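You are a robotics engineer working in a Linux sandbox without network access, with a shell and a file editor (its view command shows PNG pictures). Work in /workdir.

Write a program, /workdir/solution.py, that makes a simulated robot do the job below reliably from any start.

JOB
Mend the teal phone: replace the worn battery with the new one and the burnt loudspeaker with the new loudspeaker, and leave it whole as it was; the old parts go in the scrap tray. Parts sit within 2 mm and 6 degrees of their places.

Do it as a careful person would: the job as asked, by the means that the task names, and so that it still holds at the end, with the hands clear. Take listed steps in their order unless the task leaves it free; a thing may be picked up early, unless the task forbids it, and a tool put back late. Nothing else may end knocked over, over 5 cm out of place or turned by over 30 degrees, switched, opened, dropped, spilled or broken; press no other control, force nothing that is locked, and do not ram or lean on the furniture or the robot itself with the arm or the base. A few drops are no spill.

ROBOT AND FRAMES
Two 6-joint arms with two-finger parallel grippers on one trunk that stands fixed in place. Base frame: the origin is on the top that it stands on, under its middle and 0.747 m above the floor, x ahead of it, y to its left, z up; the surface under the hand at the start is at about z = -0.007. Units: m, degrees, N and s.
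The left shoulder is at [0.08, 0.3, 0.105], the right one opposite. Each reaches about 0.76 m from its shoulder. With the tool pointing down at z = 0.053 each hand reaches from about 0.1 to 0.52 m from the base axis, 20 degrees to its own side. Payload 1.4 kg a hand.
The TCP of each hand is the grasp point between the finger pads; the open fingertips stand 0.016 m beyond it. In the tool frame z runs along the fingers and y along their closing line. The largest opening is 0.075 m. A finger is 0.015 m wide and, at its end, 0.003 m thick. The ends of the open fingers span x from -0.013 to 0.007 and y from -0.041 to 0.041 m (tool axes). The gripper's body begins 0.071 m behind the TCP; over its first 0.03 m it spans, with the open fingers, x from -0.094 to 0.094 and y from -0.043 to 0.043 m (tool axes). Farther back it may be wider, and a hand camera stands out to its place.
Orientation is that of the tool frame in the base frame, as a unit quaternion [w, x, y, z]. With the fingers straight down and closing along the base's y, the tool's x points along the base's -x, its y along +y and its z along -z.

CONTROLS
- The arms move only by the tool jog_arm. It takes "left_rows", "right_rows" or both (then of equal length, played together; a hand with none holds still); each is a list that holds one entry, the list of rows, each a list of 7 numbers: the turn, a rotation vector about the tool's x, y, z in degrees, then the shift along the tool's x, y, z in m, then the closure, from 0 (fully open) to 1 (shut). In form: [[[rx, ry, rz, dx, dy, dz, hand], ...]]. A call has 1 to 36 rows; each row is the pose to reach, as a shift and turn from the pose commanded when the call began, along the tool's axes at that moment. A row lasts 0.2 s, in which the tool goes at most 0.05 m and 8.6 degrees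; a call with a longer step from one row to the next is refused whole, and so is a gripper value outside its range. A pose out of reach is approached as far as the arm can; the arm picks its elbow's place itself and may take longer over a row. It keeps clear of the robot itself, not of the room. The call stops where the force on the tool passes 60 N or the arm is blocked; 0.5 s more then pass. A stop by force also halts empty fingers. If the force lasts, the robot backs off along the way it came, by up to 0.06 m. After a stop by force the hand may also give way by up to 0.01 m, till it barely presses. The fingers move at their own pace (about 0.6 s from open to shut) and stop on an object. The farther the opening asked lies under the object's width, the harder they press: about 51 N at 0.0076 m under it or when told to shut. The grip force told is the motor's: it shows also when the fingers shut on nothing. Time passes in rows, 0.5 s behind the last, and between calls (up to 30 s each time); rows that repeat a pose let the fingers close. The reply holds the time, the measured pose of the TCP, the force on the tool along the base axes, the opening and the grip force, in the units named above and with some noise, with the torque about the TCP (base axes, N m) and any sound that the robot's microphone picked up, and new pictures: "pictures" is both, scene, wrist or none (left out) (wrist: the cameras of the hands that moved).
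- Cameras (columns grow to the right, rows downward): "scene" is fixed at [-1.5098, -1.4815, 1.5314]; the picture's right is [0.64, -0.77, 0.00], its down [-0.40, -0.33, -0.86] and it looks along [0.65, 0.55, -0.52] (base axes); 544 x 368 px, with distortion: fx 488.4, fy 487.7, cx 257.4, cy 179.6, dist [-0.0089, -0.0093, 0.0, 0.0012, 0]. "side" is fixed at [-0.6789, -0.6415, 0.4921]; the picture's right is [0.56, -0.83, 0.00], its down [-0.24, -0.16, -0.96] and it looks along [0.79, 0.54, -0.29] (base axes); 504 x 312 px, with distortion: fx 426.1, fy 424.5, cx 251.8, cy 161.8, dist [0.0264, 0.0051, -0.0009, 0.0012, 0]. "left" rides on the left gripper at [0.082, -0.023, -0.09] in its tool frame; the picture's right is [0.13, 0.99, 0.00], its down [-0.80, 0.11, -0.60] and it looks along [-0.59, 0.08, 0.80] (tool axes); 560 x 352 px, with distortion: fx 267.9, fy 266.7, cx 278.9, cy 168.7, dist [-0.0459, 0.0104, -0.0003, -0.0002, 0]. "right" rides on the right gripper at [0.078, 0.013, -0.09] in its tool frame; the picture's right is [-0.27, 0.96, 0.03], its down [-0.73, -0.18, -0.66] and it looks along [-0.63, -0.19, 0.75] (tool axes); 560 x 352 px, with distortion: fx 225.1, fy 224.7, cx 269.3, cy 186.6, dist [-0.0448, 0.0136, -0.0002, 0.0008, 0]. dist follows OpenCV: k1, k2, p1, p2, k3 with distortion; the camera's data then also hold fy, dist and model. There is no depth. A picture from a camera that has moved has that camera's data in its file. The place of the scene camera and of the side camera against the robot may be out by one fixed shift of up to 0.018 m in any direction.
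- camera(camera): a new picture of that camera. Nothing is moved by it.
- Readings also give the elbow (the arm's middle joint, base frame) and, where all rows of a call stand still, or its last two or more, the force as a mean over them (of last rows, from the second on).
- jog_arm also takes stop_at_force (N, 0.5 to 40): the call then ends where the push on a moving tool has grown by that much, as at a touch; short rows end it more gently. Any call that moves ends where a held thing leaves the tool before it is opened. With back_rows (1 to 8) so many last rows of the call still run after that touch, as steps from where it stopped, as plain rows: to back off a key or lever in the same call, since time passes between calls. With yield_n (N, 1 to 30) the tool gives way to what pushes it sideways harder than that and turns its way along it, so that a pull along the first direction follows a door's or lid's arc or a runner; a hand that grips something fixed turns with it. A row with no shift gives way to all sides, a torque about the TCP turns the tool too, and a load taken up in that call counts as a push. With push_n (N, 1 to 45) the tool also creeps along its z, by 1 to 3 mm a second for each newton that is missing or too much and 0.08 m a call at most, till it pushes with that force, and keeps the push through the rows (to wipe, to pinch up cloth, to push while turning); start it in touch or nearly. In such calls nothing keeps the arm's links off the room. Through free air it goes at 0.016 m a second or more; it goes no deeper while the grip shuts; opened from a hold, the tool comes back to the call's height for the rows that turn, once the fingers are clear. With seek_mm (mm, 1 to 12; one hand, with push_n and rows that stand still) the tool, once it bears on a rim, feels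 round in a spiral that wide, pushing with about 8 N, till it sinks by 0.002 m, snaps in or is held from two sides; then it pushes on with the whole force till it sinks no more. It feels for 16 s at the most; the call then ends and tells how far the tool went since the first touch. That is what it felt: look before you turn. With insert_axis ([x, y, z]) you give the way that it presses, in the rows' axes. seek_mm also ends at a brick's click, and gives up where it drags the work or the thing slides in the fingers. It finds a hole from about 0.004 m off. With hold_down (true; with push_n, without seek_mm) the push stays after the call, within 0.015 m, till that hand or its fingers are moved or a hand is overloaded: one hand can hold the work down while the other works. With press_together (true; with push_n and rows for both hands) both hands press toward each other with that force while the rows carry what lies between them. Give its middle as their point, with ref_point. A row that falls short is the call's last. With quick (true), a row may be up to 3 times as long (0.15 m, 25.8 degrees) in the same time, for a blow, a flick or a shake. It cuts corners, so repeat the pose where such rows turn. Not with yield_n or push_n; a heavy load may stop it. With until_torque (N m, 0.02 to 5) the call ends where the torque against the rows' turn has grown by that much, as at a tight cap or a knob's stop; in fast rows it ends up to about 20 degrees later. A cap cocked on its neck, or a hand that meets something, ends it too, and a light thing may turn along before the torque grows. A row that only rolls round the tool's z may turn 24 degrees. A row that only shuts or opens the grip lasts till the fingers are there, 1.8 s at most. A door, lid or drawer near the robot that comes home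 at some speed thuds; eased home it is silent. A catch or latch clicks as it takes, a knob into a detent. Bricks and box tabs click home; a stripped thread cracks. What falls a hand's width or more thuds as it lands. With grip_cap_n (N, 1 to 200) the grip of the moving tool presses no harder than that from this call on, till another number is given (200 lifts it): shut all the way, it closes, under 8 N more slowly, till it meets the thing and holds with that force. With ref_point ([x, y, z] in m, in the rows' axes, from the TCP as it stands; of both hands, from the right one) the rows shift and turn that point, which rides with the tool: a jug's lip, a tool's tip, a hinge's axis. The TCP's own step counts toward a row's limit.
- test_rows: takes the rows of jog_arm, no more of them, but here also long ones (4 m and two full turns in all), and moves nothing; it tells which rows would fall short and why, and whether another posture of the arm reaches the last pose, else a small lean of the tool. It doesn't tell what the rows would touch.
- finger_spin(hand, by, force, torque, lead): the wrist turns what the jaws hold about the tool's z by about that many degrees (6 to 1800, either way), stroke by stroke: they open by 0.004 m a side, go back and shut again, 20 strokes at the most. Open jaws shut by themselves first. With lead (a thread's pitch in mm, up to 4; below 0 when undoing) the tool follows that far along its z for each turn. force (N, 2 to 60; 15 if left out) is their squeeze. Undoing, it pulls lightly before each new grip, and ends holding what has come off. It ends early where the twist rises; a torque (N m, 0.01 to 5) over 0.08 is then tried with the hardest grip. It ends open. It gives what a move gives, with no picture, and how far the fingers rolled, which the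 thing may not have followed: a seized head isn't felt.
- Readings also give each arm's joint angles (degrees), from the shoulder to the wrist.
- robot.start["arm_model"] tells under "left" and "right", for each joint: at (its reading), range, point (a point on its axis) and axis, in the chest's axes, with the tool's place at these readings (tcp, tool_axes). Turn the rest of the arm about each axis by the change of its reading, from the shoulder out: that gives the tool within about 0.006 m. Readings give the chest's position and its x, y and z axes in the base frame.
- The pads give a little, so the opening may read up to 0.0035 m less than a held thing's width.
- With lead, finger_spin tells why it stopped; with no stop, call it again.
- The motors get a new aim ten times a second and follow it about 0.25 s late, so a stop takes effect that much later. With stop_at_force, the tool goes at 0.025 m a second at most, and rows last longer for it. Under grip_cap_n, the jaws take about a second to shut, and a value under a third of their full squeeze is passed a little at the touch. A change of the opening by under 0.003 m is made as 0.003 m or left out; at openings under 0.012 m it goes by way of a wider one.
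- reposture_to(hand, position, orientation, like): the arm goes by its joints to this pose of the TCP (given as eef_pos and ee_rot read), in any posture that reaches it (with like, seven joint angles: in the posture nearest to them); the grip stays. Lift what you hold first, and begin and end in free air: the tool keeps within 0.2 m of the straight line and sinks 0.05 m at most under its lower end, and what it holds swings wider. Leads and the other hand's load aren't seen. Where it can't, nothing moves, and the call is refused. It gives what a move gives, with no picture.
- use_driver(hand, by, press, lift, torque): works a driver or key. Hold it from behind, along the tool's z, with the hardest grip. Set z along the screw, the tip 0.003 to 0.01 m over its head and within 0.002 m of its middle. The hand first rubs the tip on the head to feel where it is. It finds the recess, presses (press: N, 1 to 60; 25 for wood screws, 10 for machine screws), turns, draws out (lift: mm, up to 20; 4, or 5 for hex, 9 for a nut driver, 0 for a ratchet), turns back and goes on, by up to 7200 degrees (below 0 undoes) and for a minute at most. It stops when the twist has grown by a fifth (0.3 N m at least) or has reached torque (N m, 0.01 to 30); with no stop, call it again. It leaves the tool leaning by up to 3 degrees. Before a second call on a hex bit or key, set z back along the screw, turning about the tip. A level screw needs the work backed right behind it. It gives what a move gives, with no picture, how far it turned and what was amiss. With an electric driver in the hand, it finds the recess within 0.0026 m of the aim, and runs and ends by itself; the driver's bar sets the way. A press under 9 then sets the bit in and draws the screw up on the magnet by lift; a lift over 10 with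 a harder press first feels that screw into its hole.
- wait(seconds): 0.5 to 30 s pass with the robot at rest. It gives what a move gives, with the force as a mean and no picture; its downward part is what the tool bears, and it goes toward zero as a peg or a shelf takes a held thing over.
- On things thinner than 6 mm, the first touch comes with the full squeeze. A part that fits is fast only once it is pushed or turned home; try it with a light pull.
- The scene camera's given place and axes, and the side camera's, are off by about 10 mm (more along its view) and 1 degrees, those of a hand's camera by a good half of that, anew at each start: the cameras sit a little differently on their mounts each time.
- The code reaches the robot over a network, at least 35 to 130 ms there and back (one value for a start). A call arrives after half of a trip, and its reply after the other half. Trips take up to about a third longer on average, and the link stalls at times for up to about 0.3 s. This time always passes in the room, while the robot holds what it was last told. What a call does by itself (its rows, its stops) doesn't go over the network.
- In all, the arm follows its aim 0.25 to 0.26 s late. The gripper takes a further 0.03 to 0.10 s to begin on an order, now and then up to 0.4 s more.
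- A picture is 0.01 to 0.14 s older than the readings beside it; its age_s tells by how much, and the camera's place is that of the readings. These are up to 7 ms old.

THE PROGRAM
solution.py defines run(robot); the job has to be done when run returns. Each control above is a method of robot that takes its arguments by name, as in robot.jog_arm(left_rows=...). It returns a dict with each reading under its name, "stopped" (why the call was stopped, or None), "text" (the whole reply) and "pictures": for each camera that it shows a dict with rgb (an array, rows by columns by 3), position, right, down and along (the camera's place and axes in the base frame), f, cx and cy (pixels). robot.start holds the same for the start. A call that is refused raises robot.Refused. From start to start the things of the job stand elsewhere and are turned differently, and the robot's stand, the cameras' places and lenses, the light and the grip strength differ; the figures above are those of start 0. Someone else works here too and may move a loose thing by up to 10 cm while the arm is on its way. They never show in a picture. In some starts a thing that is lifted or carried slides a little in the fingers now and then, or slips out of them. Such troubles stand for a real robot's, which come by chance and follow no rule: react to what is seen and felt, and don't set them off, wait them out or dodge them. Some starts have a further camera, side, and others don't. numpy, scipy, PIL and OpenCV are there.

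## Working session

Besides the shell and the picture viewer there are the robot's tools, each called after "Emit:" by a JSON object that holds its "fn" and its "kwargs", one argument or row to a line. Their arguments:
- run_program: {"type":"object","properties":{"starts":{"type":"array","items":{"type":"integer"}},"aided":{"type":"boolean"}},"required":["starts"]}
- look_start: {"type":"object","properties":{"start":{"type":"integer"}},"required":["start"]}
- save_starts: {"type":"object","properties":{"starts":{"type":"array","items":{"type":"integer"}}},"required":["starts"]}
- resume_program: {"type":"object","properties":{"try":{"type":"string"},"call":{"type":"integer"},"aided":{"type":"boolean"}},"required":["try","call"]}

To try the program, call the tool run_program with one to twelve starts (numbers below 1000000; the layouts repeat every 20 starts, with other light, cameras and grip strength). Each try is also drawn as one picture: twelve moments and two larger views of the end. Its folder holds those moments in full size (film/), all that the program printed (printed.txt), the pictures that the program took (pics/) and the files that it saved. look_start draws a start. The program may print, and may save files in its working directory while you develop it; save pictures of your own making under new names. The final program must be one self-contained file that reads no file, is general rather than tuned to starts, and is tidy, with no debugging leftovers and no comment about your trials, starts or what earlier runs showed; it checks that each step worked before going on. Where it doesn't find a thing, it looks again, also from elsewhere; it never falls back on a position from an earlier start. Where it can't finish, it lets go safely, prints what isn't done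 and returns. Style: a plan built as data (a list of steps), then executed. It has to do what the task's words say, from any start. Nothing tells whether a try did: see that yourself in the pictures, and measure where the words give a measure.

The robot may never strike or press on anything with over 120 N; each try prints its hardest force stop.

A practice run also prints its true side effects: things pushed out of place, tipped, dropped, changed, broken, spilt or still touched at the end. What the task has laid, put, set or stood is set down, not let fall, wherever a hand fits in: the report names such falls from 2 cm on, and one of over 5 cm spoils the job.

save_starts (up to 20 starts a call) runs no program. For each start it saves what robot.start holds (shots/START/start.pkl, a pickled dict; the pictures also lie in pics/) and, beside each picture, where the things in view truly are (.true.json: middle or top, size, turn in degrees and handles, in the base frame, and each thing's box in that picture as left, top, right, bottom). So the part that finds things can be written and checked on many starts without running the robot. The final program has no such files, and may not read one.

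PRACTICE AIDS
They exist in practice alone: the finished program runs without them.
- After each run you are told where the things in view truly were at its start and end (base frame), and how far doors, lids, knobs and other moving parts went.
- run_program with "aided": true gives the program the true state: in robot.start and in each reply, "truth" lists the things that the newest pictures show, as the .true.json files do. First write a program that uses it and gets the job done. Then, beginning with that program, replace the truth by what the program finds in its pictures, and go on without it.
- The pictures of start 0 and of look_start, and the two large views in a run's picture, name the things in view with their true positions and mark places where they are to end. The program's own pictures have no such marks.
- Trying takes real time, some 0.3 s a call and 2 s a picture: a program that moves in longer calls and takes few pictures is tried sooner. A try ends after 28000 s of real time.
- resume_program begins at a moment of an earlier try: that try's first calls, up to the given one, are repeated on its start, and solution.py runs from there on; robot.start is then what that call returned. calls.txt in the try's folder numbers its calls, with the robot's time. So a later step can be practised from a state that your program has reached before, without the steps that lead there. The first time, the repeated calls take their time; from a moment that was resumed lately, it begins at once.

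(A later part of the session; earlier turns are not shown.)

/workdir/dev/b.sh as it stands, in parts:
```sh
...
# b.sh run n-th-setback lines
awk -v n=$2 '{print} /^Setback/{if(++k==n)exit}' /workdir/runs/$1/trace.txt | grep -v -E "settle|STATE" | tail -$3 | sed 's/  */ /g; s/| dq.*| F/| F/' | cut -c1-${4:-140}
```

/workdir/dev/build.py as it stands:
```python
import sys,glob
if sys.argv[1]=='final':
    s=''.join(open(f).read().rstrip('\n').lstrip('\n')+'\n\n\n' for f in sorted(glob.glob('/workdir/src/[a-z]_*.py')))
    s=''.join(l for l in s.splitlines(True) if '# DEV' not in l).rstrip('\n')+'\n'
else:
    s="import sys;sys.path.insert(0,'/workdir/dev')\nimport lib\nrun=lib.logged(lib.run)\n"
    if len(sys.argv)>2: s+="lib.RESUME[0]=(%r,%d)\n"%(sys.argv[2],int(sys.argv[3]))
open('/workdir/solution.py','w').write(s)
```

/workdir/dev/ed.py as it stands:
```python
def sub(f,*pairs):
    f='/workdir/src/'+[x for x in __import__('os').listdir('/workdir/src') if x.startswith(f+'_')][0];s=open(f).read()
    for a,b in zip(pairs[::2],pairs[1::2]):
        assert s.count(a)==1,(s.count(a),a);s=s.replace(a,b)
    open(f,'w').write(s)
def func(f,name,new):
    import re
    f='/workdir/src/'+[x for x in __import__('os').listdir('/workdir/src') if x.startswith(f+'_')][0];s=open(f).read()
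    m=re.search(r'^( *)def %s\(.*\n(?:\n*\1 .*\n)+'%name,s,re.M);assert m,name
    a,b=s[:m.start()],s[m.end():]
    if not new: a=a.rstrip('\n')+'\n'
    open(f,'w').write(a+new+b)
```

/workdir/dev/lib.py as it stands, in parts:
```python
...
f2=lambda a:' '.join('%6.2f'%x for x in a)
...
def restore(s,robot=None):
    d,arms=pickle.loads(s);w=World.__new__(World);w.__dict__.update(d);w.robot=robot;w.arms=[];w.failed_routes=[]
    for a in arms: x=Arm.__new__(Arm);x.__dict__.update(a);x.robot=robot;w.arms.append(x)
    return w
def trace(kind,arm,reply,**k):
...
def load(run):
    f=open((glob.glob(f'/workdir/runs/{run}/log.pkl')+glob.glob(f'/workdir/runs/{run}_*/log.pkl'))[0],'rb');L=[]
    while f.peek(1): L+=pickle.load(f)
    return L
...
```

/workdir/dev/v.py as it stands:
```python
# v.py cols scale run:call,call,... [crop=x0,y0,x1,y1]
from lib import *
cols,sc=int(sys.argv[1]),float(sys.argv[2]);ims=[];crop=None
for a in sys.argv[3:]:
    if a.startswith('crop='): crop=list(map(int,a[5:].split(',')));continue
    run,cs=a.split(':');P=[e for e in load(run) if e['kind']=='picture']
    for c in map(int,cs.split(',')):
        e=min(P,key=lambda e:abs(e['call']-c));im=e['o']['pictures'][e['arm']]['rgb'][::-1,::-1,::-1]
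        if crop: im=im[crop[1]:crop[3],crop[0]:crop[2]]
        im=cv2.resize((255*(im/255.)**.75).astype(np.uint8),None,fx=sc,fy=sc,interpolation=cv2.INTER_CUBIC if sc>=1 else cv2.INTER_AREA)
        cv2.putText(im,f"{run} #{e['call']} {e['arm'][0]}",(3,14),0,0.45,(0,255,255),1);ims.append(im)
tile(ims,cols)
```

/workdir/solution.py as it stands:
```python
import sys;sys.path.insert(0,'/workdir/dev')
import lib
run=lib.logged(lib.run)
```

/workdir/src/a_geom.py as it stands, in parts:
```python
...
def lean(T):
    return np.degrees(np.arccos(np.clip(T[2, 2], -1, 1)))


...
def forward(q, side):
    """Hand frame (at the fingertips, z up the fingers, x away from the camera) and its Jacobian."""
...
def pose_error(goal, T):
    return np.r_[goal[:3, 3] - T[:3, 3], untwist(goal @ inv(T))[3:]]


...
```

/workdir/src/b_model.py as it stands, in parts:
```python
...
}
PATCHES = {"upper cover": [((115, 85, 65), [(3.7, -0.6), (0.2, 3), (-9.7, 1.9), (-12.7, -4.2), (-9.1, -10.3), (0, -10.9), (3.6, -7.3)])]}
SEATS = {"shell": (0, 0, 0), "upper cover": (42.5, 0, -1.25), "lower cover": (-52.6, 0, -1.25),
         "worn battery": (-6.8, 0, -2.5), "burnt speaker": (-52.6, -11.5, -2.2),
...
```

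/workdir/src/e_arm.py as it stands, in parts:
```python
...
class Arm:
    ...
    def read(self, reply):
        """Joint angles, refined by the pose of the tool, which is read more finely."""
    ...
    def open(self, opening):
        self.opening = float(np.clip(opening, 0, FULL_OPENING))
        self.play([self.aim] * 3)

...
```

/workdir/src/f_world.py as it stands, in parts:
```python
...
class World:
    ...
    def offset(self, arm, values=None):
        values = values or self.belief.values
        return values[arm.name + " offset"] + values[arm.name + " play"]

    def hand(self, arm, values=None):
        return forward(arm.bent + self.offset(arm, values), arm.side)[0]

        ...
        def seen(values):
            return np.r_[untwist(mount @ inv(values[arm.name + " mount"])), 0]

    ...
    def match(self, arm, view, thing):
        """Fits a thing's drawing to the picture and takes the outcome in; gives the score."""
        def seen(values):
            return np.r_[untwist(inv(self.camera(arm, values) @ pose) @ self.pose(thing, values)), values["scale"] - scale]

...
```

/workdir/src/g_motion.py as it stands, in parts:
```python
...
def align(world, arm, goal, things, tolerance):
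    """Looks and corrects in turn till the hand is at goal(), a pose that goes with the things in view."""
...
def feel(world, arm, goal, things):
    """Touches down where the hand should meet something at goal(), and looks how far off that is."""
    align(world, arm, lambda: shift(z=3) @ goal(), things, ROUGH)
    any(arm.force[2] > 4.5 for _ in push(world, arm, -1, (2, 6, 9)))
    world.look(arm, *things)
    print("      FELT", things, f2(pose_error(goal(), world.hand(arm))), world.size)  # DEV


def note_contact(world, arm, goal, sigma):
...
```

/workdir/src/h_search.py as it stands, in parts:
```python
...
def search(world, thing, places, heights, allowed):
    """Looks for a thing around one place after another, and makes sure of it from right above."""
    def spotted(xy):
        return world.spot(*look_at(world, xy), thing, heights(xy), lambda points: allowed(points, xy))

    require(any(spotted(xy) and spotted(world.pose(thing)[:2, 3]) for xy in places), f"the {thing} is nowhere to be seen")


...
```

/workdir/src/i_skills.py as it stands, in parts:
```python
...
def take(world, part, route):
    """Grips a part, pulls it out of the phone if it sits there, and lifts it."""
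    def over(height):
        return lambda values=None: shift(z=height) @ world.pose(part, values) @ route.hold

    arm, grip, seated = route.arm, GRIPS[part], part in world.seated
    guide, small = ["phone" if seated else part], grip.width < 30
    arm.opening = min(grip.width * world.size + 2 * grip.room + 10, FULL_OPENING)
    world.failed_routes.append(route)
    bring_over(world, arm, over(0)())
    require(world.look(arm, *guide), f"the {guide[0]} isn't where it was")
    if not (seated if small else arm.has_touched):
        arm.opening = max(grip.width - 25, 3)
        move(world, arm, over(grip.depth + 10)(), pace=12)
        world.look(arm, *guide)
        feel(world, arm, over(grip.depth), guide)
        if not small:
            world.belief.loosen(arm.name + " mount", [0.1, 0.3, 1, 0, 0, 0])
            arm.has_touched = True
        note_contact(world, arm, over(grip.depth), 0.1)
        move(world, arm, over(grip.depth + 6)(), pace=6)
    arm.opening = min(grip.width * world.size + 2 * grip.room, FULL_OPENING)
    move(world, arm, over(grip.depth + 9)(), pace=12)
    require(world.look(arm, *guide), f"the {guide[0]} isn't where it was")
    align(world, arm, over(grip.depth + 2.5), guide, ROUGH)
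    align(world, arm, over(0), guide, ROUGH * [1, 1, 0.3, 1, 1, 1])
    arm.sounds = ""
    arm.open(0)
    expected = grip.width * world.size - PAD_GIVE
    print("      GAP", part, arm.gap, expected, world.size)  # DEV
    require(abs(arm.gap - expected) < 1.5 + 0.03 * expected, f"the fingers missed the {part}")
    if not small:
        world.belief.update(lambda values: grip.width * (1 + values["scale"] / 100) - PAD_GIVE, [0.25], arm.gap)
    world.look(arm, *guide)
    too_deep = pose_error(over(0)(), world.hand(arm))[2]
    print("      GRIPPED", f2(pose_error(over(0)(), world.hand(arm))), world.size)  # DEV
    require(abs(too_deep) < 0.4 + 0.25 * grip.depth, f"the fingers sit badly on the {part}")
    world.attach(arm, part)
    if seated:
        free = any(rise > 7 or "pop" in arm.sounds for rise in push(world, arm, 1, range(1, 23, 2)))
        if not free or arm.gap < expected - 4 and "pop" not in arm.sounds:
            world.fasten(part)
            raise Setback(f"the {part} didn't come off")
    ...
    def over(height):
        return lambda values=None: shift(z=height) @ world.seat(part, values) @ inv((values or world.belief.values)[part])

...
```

View /workdir/pics/m.png

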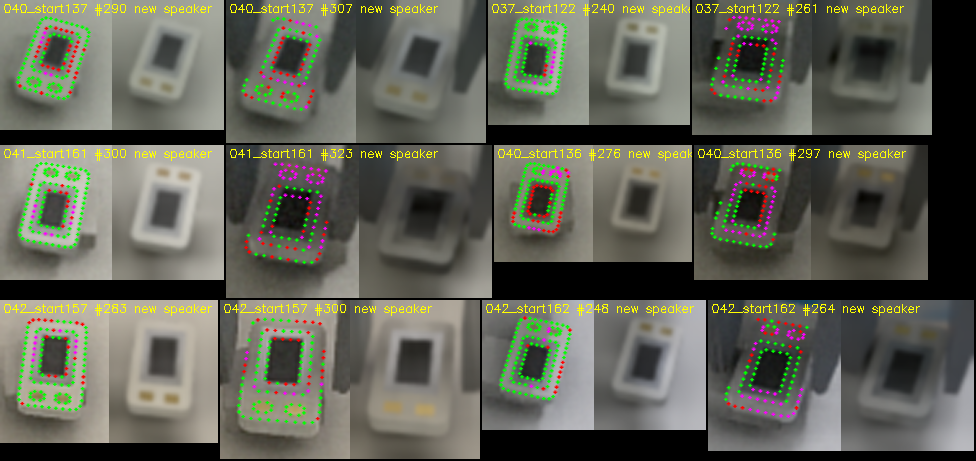

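```bash
cd /workdir/dev; cat > q13.py <<'E'
from lib import *
import re
from multiprocessing import Pool
def one(d):
    run=os.path.basename(d);on=False;felt=grip=rest=None;c=0;want=False
    for l in open(d+'/trace.txt'):
        if l.startswith("STEP"):
            if grip: break
            on="install ['new speaker']" in l
        if m:=re.match(r' *#(\d+) picture',l):
            c=int(m[1])
            if want: rest=c;break
        if on and 'FELT' in l: felt=c
        if on and 'GRIPPED' in l:
            if grip: return
            grip=c;g=float(l.split()[3])
        if on and grip and 'TOUCH' in l: touch=float(l.split()[3]);rest=c;break
    if not(felt and grip): return
    E={e['call']:e for e in load(run) if e['kind']=='picture'}
    W={c:restore(E[c]['world']) for c in(felt,grip,rest) if c};A=lambda c:[a for a in W[c].arms if a.name==E[c]['arm']][0]
    off=W[grip].offset(A(grip));z=lambda c:forward(A(c).bent+off,A(c).side)[0][2,3]
    if not rest: return run,z(felt)-z(grip),np.nan,np.nan,lean(W[grip].hand(A(grip)))
    h=inv(W[rest].belief.values['new speaker']);pitch=lean(h)
    dep=7*np.sin(np.radians(pitch))-h[2,3]
    return run,z(felt)-z(grip),dep,dep-(touch-1.2),pitch
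R=[r for r in Pool(4).map(one,sorted(glob.glob('/workdir/runs/03[27]_*')+glob.glob('/workdir/runs/04*'))) if r]
R.sort(key=lambda r:r[1])
for r in R[:8]+R[-6:]: print(r[0],f2(r[1:]))
a=np.array([r[1:] for r in R]);a=a[~np.isnan(a).any(1)];print(len(a),a.mean(0),a.std(0));print(np.corrcoef(a.T)); print(np.sort(a[:,2]))
E
python3 q13.py
```

```text
042_start156   1.21    nan    nan   0.12
037_start131   1.47    nan    nan   0.32
041_start161   1.61   1.94   2.42   1.72
040_start141   1.67   2.84   2.70   1.15
037_start126   1.77   1.64   1.96   0.32
037_start127   1.79   1.84   1.74   0.22
041_start145   1.83   1.50   2.15   1.94
037_start123   1.83   1.89   1.99   1.19
041_start152   2.45    nan    nan   0.62
042_start166   2.46   2.14   2.90   0.71
032_start28   2.48   2.52   2.72   0.66
037_start122   2.53   2.74   3.23   1.25
041_start151   2.54   2.31   2.27   0.19
032_start2   2.57   1.35   2.50   0.11
35 [2.1  2.18 2.32 0.97] [0.26 0.46 0.4  1.27]
[[ 1.    0.28  0.51 -0.07]
 [ 0.28  1.    0.31  0.6 ]
 [ 0.51  0.31  1.   -0.08]
 [-0.07  0.6  -0.08  1.  ]]
[1.45 1.58 1.63 1.74 1.83 1.94 1.96 1.99 2.03 2.11 2.11 2.15 2.2  2.27 2.27 2.27 2.27 2.35 2.42 2.42 2.43 2.5  2.52 2.53 2.57 2.61 2.61 2.7  2.71 2.71 2.72 2.74 2.77 2.9  3.23]
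```

```bash
cd /workdir/dev; python3 - <<'E'
from ed import *
sub('i','''    arm, grip, seated = route.arm, GRIPS[part], part in world.seated
''','''    def gripping():
        """Where the hand grips; the height of a small loose part is felt better than it is seen."""
        pose = over(0)()
        if small and not seated:
            pose[2, 3] = forward(touching + world.offset(arm), arm.side)[0][2, 3] - grip.depth
        return pose

    arm, grip, seated = route.arm, GRIPS[part], part in world.seated
''','''        feel(world, arm, over(grip.depth), guide)
''','''        touching = feel(world, arm, over(grip.depth), guide)
''','align(world, arm, over(0), guide, ROUGH * [1, 1, 0.3, 1, 1, 1])','align(world, arm, gripping, guide, ROUGH * [1, 1, 0.3, 1, 1, 1])',
'too_deep = pose_error(over(0)(), world.hand(arm))[2]','too_deep = pose_error(gripping(), world.hand(arm))[2]')
sub('g','''and looks how far off that is."""''','''and looks there; gives the arm's angles."""''','''world.hand(arm))), world.size)  # DEV
''','''world.hand(arm))), world.size)  # DEV
    return arm.bent
''')
sub('b','''PATCHES = {"upper cover": [((115, 85, 65), [(3.7, -0.6), (0.2, 3), (-9.7, 1.9), (-12.7, -4.2), (-9.1, -10.3), (0, -10.9), (3.6, -7.3)])]}''',
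'''PATCHES = {"upper cover": [
    ((115, 85, 65), [(3.7, -0.6), (0.2, 3), (-9.7, 1.9), (-12.7, -4.2), (-9.1, -10.3), (0, -10.9), (3.6, -7.3)])]}''')
E
cd /workdir/runs/040_start134; awk '/#236 /{p=1} p{print} /#248/{exit}' trace.txt | grep -v settle | sed 's/  */ /g; s/| dq.*| F/| F/' | cut -c1-130; cd /workdir/dev; python3 v.py 2 0.9 040_start134:245,254 042_start154:267,276
```

```text
 #236 play r n6 t377 p 160.7 -72.4 -0.1 | F 1.1 0.3 0.4 | gap 57.8 
 #237 picture right
 fit new battery 0.98 -1.00 -0.02 0.20 -0.21 -0.09 -0.36 score 0.75 share 1.00
 ALIGN 1.79 -0.62 0.70 0.37 -0.33 -0.09
 #238 play r n6 t379 p 164.5 -72.3 2.2 | F 0.3 0.3 -0.4 | gap 57.8 
 #239 play r n6 t381 p 163.1 -73.4 -0.8 | F -0.1 -0.2 -0.9 | gap 57.8 
 #240 play r n6 t383 p 163.0 -73.1 0.5 | F -0.1 -0.9 -0.9 | gap 57.8 
 #241 picture right
 fit new battery -0.29 0.29 -0.27 0.09 -0.04 0.22 -0.22 score 0.72 share 1.00
 ALIGN -0.32 -0.28 -0.14 0.28 -0.07 0.24
 #242 play r n6 t385 p 162.5 -74.1 -4.4 | F 0.0 0.0 -0.2 | gap 57.8 
 #243 picture right
 fit new battery -0.02 0.33 -0.27 0.10 -0.05 0.10 -0.35 score 0.74 share 1.00
 ALIGN 0.24 0.97 -0.40 0.25 -0.10 0.11
 #244 play r n3 t386 p 162.6 -74.1 -4.3 | F -0.3 0.5 0.0 | gap 47.6 
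 GAP new battery 47.6 47.34986451858058 0.9707928402533854
 #245 picture right
 fit new battery 0.19 -0.58 -0.01 -0.06 -0.03 -0.02 -0.12 score 0.76 share 0.82
 GRIPPED 0.79 0.66 -0.52 0.20 -0.12 0.05 0.9711348811375915
 #246 play r n9 t388 p 163.6 -73.4 52.0 | F 0.9 0.1 -1.8 | gap 0.0 {'stopped': 'stopped in row 6 (right hand): the held thing left
Setback: the new battery slipped out of the fingers
STEP install ['new battery'] call 246 cpu 26
 #247 play l n3 t390 p 175.6 422.9 138.5 | F 0.1 -0.3 -0.3 | gap 57.6 
 #248 play l n5 t391 p 175.3 423.3 138.5 | F 0.7 -1.0 -0.3 | gap 57.6 
```

View /workdir/pics/m.png

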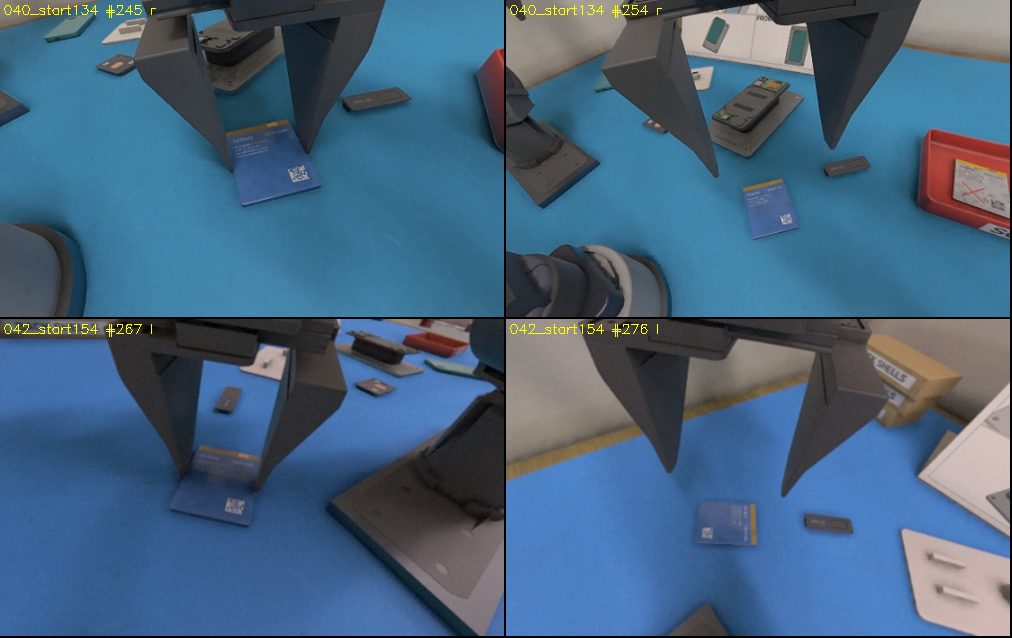

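```bash
cd /workdir/runs; python3 - <<'E'
import glob,re,collections
C=collections.Counter()
for d in sorted(glob.glob('02[6-9]_*')+glob.glob('03[0-9]_*')+glob.glob('04*')):
    try: L=open(d+'/trace.txt').read().splitlines()
    except: continue
    n=collections.Counter();tot=0;test=False
    for i,l in enumerate(L):
        if 'TEST' in l: test=True
        if m:=re.match(r' *#(\d+)',l): c=int(m[1]);last=l
        if m:=re.match(r' *GAP ([a-z ]+) \d',l): p=m[1];n[p]+=1;tot+=1;C[p,min(n[p],3)]+=1;gc=c
        if 'GRIPPED' in l: g=l.split()[1:7]
        if 'held thing left' in l and not test: print(d,p,n[p],'grip no',tot,'calls after grip',c-gc,g,re.search(r'n\d+ t\d+ p \S+ \S+ \S+',l)[0],re.search(r'row \d+',l)[0])
        if 'slipped' in l: test=False
print(sorted(C.items()))
E
```

```text
029_start6 new battery 1 grip no 6 calls after grip 4 ['-0.32', '0.13', '0.38', '-0.08', '0.31', '-0.09'] n26 t374 p 324.3 -0.1 54.9 row 9
032_start30 shell 1 grip no 1 calls after grip 12 ['0.19', '0.13', '0.09', '0.27', '-0.36', '-0.10'] n8 t143 p 243.6 392.6 8.9 row 5
032_start7 worn battery 1 grip no 4 calls after grip 32 ['-0.12', '-0.02', '-0.05', '-0.31', '-0.27', '-0.00'] n3 t366 p 308.7 72.9 43.2 row 1
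033_start100 new battery 2 grip no 8 calls after grip 2 ['0.46', '0.13', '0.34', '-0.01', '0.26', '0.08'] n9 t494 p 162.3 -61.5 55.8 row 7
040_start134 new battery 2 grip no 7 calls after grip 2 ['0.79', '0.66', '-0.52', '0.20', '-0.12', '0.05'] n9 t388 p 163.6 -73.4 52.0 row 6
042_start154 new battery 2 grip no 7 calls after grip 2 ['0.40', '-0.45', '-0.50', '-0.43', '-0.36', '0.02'] n9 t430 p 160.5 450.9 17.3 row 3
042_start156 new speaker 1 grip no 7 calls after grip 2 ['0.01', '0.42', '0.78', '-2.29', '0.25', '0.16'] n8 t426 p 245.4 225.7 29.5 row 3
[(('burnt speaker', 1), 98), (('burnt speaker', 2), 6), (('lower cover', 1), 99), (('lower cover', 2), 88), (('lower cover', 3), 9), (('new battery', 1), 96), (('new battery', 2), 25), (('new battery', 3), 6), (('new speaker', 1), 94), (('new speaker', 2), 27), (('new speaker', 3), 6), (('shell', 1), 101), (('shell', 2), 87), (('shell', 3), 8), (('upper cover', 1), 99), (('upper cover', 2), 90), (('upper cover', 3), 2), (('worn battery', 1), 99), (('worn battery', 2), 1)]
```

```bash
cd /workdir/runs; python3 - <<'E'
import glob,re,collections
for d in sorted(glob.glob('02[6-9]_*')+glob.glob('03[0-9]_*')+glob.glob('04*')):
    try: L=open(d+'/trace.txt').read().splitlines()
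    except: continue
    on=False;out=[];n=0
    for l in L:
        if l.startswith('STEP'): on="install ['new battery" in l
        if not on: continue
        if m:=re.match(r' *#(\d+) play (.) .* p (\S+) (\S+) (\S+)',l): p=m
        if 'GAP' in l: n+=1;out.append('| G %s %.0f %.0f z%s dg%.1f'%(p[2],float(p[3]),float(p[4]),p[5],float(l.split()[3])-float(l.split()[4])));t=0
        if 'GRIPPED' in l: out.append('e'+l.split()[3])
        if 'LAID' in l: out.append('L z%s e%s'%(p[5],l.split()[3]))
        if 'TEST' in l: out.append('TEST')
        if 'slipped' in l: out.append('SLIP')
        if 'TOUCH' in l and not t: t=1;out.append('T'+l.split()[3])
    if n>1: print(d[:3]+d[9:].rjust(4),' '.join(out))
E
```

```text
026   0 | G l 290 243 z8.2 dg-0.2 e-0.27 L z-0.8 e0.21 | G l 329 530 z-3.5 dg-0.2 e0.40
027   0 | G l 289 241 z7.7 dg0.2 e0.22 L z-0.5 e-0.56 | G l 330 555 z-2.9 dg0.2 e0.03 T1.23
029   6 | G r 343 83 z13.8 dg0.6 e0.38 SLIP | G l 352 27 z6.0 dg0.6 e0.97 L z-2.1 e-0.63 | G r 163 61 z4.0 dg0.6 e0.17 T1.53
030   0 | G l 289 243 z8.5 dg0.1 e-0.52 L z-1.1 e-0.25 | G l 235 484 z-3.6 dg0.1 e-0.10
031  14 | G l 303 269 z5.3 dg0.3 e0.32 L z-3.9 e-4.29 | G r 163 -94 z-4.0 dg0.2 e-0.31 T1.67
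031  16 | G l 246 300 z4.2 dg0.5 e0.16 L z-7.7 e1.63 | G l 195 138 z-7.0 dg0.5 e0.39 T1.27
031   3 | G l 185 251 z10.0 dg0.6 e-0.16 L z-2.2 e-0.12 | G l 289 268 z-5.2 dg0.2 e-0.04 T1.62
031   7 | G l 270 357 z12.8 dg0.2 e-0.17 L z3.4 e-1.47 | G l 190 150 z4.1 dg0.2 e0.16 T1.19
032   7 | G l 270 359 z12.8 dg0.6 e0.17 L z3.1 e-1.51 | G l 185 152 z4.7 dg0.4 e0.03 T1.19
033 100 | G l 289 243 z7.8 dg0.2 e-0.10 L z-0.0 e-3.61 | G l 162 -62 z0.8 dg0.2 e0.34 SLIP | G l 163 -65 z1.2 dg0.2 e-0.13 T1.41
033 101 | G l 459 218 z15.6 dg0.3 e0.34 TEST SLIP | G l 459 219 z15.9 dg0.3 e0.21 T1.26
033 103 | G l 185 251 z9.8 dg0.6 e0.09 TEST SLIP | G l 193 250 z9.9 dg0.6 e-0.05 L z2.7 e-4.14 | G l 170 -71 z-1.0 dg0.6 e0.04 T1.42
033   7 | G l 270 357 z13.3 dg0.2 e-0.22 L z4.2 e-3.18 | G l 198 162 z5.0 dg-0.1 e-0.30 T1.44
035 103 | G l 186 252 z8.2 dg0.6 e0.05 TEST SLIP | G l 195 250 z8.2 dg0.5 e0.07 T1.50
035 104 | G l 210 298 z11.4 dg0.4 e0.05 TEST SLIP | G l 216 302 z10.8 dg0.3 e0.34 T1.46
035 108 | G l 202 386 z8.2 dg0.1 e0.08 TEST SLIP | G l 234 200 z1.5 dg-50.3 | G l 235 197 z1.1 dg0.1 e0.07 T1.77
035 111 | G l 339 346 z4.4 dg0.5 e-0.30 TEST SLIP | G l 340 346 z3.8 dg0.5 e0.09 T1.64
035 112 | G l 275 352 z8.4 dg0.4 e-0.11 TEST SLIP | G l 288 253 z-2.0 dg0.3 e0.36 T1.50
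035 113 | G l 340 136 z11.2 dg-0.2 e-0.08 TEST SLIP | G r 352 11 z4.8 dg0.2 e-0.20 T1.23
037 127 | G l 270 358 z13.3 dg0.2 e-0.26 L z3.4 e-1.91 | G l 212 459 z3.7 dg0.2 e-0.04 T1.71
040 134 | G l 303 270 z6.2 dg0.3 e-0.07 L z-2.9 e-4.67 | G r 163 -74 z-4.3 dg0.3 e-0.52 SLIP | G r 168 -67 z-5.0 dg0.2 e-0.07 T1.36
040 140 | G l 289 243 z7.7 dg0.5 e0.09 L z-2.5 e1.50 | G l 393 251 z-5.4 dg0.4 e0.16 T1.90
041 147 | G l 270 357 z12.7 dg0.2 e0.27 L z3.2 e-1.64 | G l 203 466 z3.5 dg0.2 e0.06 T1.04
042 154 | G l 303 269 z5.9 dg0.2 e-0.25 L z-6.6 e1.24 | G l 159 448 z-5.7 dg0.1 e-0.50 SLIP | G l 163 451 z-6.4 dg0.1 e-0.17 T1.94
042 160 | G l 289 242 z7.4 dg0.4 e0.16 L z-4.1 e-0.84 | G l 229 492 z-1.2 dg0.4 e-0.21 T1.36
```

```bash
cd /workdir/dev; cat x3.py; cat ../src/h_search.py; python3 build.py dev
```

```text
import sys;sys.path.insert(0,'/workdir/dev')
import lib,numpy as np
SEED=1;N=4
class Dropper:
    def __init__(s,r):
        s.r=r;s.rng=np.random.default_rng([SEED,int(r.start['pictures']['left']['rgb'].sum())%100000])
        s.parts=list(s.rng.choice(['shell','upper cover','lower cover','worn battery','burnt speaker','new battery','new speaker'],N,replace=False))
    def __getattr__(s,k): return getattr(s.r,k)
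    def jog_arm(s,**k):
        key=[x for x in k if 'rows' in x][0];rows=k[key][0];w=lib.WORLD[0];part=w and w.held.get(key[:-5])
        if part in s.parts and sys._getframe(2).f_code.co_name=='follow' and len(rows)>6 and s.rng.random()<len(rows)/(25 if 'er' in part and 'cover' not in part else 45):
            s.parts.remove(part);n=int(s.rng.integers(4,len(rows)));gap=[a for a in w.arms if a.name==key[:-5]][0].gap
            rows=[list(r) for r in rows[:n]]
            for r in rows[-2:]: r[6]=1-(gap+5)/75.2
            s.r.jog_arm(**{key:[rows]},quick=True);lib.CALLS[0]+=1;print('Setback: TEST DROP',part,n,len(k[key][0]))
            return s.r.jog_arm(**{key:[[[0]*6+[1]]*3]})|{'stopped':'test'}
        return s.r.jog_arm(**k)
run=lib.logged(lambda r:lib.run(Dropper(r)))


# ------------------------------------------------------------------------------------------ search


def nearer_arm(world, xy):
    return min(world.arms, key=lambda arm: reach(arm, xy))


def look_at(world, xy):
    """Has the nearer hand take a picture of a place on the bench."""
    arm = nearer_arm(world, xy)
    if arm.name not in world.held:
        arm.opening = FULL_OPENING
    bring_over(world, arm, lookout(world, arm, xy))
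    return arm, world.picture(arm)


def chart(world, arm, bearings):
    """Swings a hand round its shoulder and enters what it sees in the map of the bench."""
    for bearing in bearings:
        travel(world, arm, post(arm, bearing))
        view = world.picture(arm)
        world.bench.add(view, world.camera(arm), world.in_hand(arm))
    return view


def survey(world):
    """Learns where the cameras sit against the fingers and roughly maps the bench."""
    for arm in world.arms:
        seen = []
        for arm.opening, bearings in ((FULL_OPENING, [-35]), (50, [-65]), (25, [0])):
            seen.append(world.see_fingers(arm, chart(world, arm, bearings)))
        require(any(seen), f"the {arm.name} camera doesn't show its fingers")


def search(world, thing, places, heights, allowed):
    """Looks for a thing around one place after another, and makes sure of it from right above."""
    def spotted(xy):
        return world.spot(*look_at(world, xy), thing, heights(xy), lambda points: allowed(points, xy))

    require(any(spotted(xy) and spotted(world.pose(thing)[:2, 3]) for xy in places), f"the {thing} is nowhere to be seen")


def within(points, xy, distance):
    return norm(points[..., :2] - xy, axis=-1) < distance


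def find_phone(world):
    x, y = world.bench.points[..., 0], world.bench.points[..., 1]
    likely = blur(world.bench.share(DARK) - world.bench.share(BRIGHT), 30 / CELL) * (abs(x - 320) < 150) * (abs(y) < 250)
    search(world, "phone", world.bench.peaks(likely, 4), lambda xy: [HEIGHT["phone"]], lambda points, xy: within(points, xy, 100))


def mark_open_ground(world):
    """Bounds the ground for the hands: tall things stand behind the phone, and the mat may end at a wall."""
    phone = world.pose("phone")
    frame = flat(*phone[:2, 3], 0, (heading(phone) + 90) % 180 - 90)
    _, patches = cv2.connectedComponents(np.uint8(world.bench.share(MAT) > 0.5))
    largest = np.bincount(np.r_[patches[patches > 0], 1]).argmax()
    mat = apply(inv(frame), world.bench.points[patches == largest])
    right, left = np.percentile(np.r_[mat[:, 1], 0], [0.5, 99.5])
    world.open_ground = frame, (-np.inf, min(right + 130, -380), 0), (50, max(left - 130, 380), 0)
    for arm in world.arms:
        arm.parking = max(bearing * is_open(world, post(arm, bearing)[:2, 3]) for bearing in range(0, 46, 5))


def check_phone(world):
    if not world.see(*look_at(world, world.pose("phone")[:2, 3]), "phone"):
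        find_phone(world)


def calibrate(world):
    """Learns the errors of both arms from views of the phone, then maps the bench anew."""
    xy = world.pose("phone")[:2, 3]
    world.bench = Bench(world.table + 10)
    for arm in sorted(world.arms, key=lambda arm: reach(arm, xy)):
        arm.opening, seen = FULL_OPENING, []
        for height, swing in ((110, 0), (80, 25), (65, -25)):
            pose = lookout(world, arm, xy, height) @ turn("z", swing * arm.side)
            if within_limits(angles_for(world, arm, pose)):
                bring_over(world, arm, pose)
                seen.append(world.look(arm, "phone"))
        require(any(seen), f"the {arm.name} camera doesn't show the phone")
        chart(world, arm, np.linspace(-65, arm.parking, 4))


def mark_far_edge(world):
    """Notes how far each cell of the map lies past the bare mat's far edge, where the leaflet and the like rise."""
    bench, x = world.bench, world.bench.points[..., 0]
    ground = blur(bench.share(MAT) + bench.share(RED) - bench.share(DARK) - bench.share(BRIGHT), 2) > 0
    ground |= apply(inv(world.open_ground[0]), bench.points)[..., 0] < 100
    world.past_edge = x - cv2.erode((x * ground).max(1, keepdims=True), np.ones((15, 1)))


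def chart_tray(world, bench):
    """Takes the tray's pose from a map, if the whole tray shows in it."""
    red = cv2.morphologyEx(np.uint8(bench.share(RED) > 0.5), cv2.MORPH_OPEN, np.ones((4, 4)))
    if red.sum() * CELL ** 2 < 2000:
        world.tray = None
        return False
    cells = bench.points[red > 0][:, :2]
    middle = bench.peaks(blur(np.float32(red), 50 / CELL), 1)[0]
    middle, sides, yaw = cv2.minAreaRect(cells[norm(cells - middle, axis=1) < 150])
    world.tray = flat(*middle, world.table + 4, yaw + 90 * (sides[1] > sides[0]))
    print("      TRAY", f1(middle), f1(sides), yaw)  # DEV
    return 135 < max(sides) < 205 and 100 < min(sides) < 160


def see_tray(world, arm, view):
    bench = Bench(world.table + 22)
    bench.add(view, world.camera(arm), world.in_hand(arm))
    return chart_tray(world, bench)


def tray_is_there(world, arm):
    """Tells whether the camera shows the tray where it was, as far as the hand leaves it in sight."""
    kinds = world.bench.kinds(world.picture(arm), world.camera(arm), world.in_hand(arm))
    beyond = (abs(apply(inv(world.tray), world.bench.points))[..., :2] - (82, 60)).max(2)
    inside, outside = kinds[beyond < -18].sum(0), kinds[(beyond > 25) & (beyond < 80)].sum(0)
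    print("      TRAY there", inside, outside)  # DEV
    return inside[MAT] + outside[RED] + 5 < 0.1 * inside[RED]


def find_tray(world):
    if world.tray is None:
        chart_tray(world, world.bench)
    for xy in SWEEP:
        if see_tray(world, *look_at(world, drawn_back(world, xy if world.tray is None else world.tray[:2, 3]))):
            return
    raise Setback("the scrap tray is nowhere to be seen")


SWEEP = np.array([(x, y) for y in (330, 170, 10, -150, -310) for x in (220, 370)], float)


def haunts(world, part):
    """The places to look for a part, the likeliest first."""
    if part in world.belief.values:
        xy = world.pose(part)[:2, 3]
        yield from [xy] + [drawn_back(world, xy + step) for step in ((-60, 0), (0, 70), (0, -70))]
    yield from [world.pose(other)[:2, 3] for other in sorted(world.loose) if other.startswith("new")]
    bright = world.bench.share(BRIGHT)
    islands = blur(bright, 25 / CELL) - 1.5 * blur(1 - world.bench.share(MAT), 70 / CELL)
    yield from [drawn_back(world, xy) for xy in world.bench.peaks(islands, 2) + list(SWEEP)]


def find(world, part):
    """Finds a loose part: on its rest, on the bench or, if it has slipped, on the phone."""
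    def heights(xy):
        on_phone = part in world.loose and within(xy, world.pose("phone")[:2, 3], 120)
        return [13 if part.startswith("new") else 9] + [HEIGHT["phone"]] * int(on_phone)

    def allowed(points, xy):
        taken = [within(points, world.pose(twin)[:2, 3], 15) for twin in twins]
        return (world.bench.at(cluttered, points) < 70) & within(points, xy, 170) & ~np.any(taken, 0)

    twins = [other for other in [*world.loose, *world.seated] if other != part and radius(other) == radius(part)]
    cluttered = depth_in(world.bench.share(BRIGHT) > 0.3)
    search(world, part, list(haunts(world, part)), heights, allowed)
    world.loose.add(part)
```

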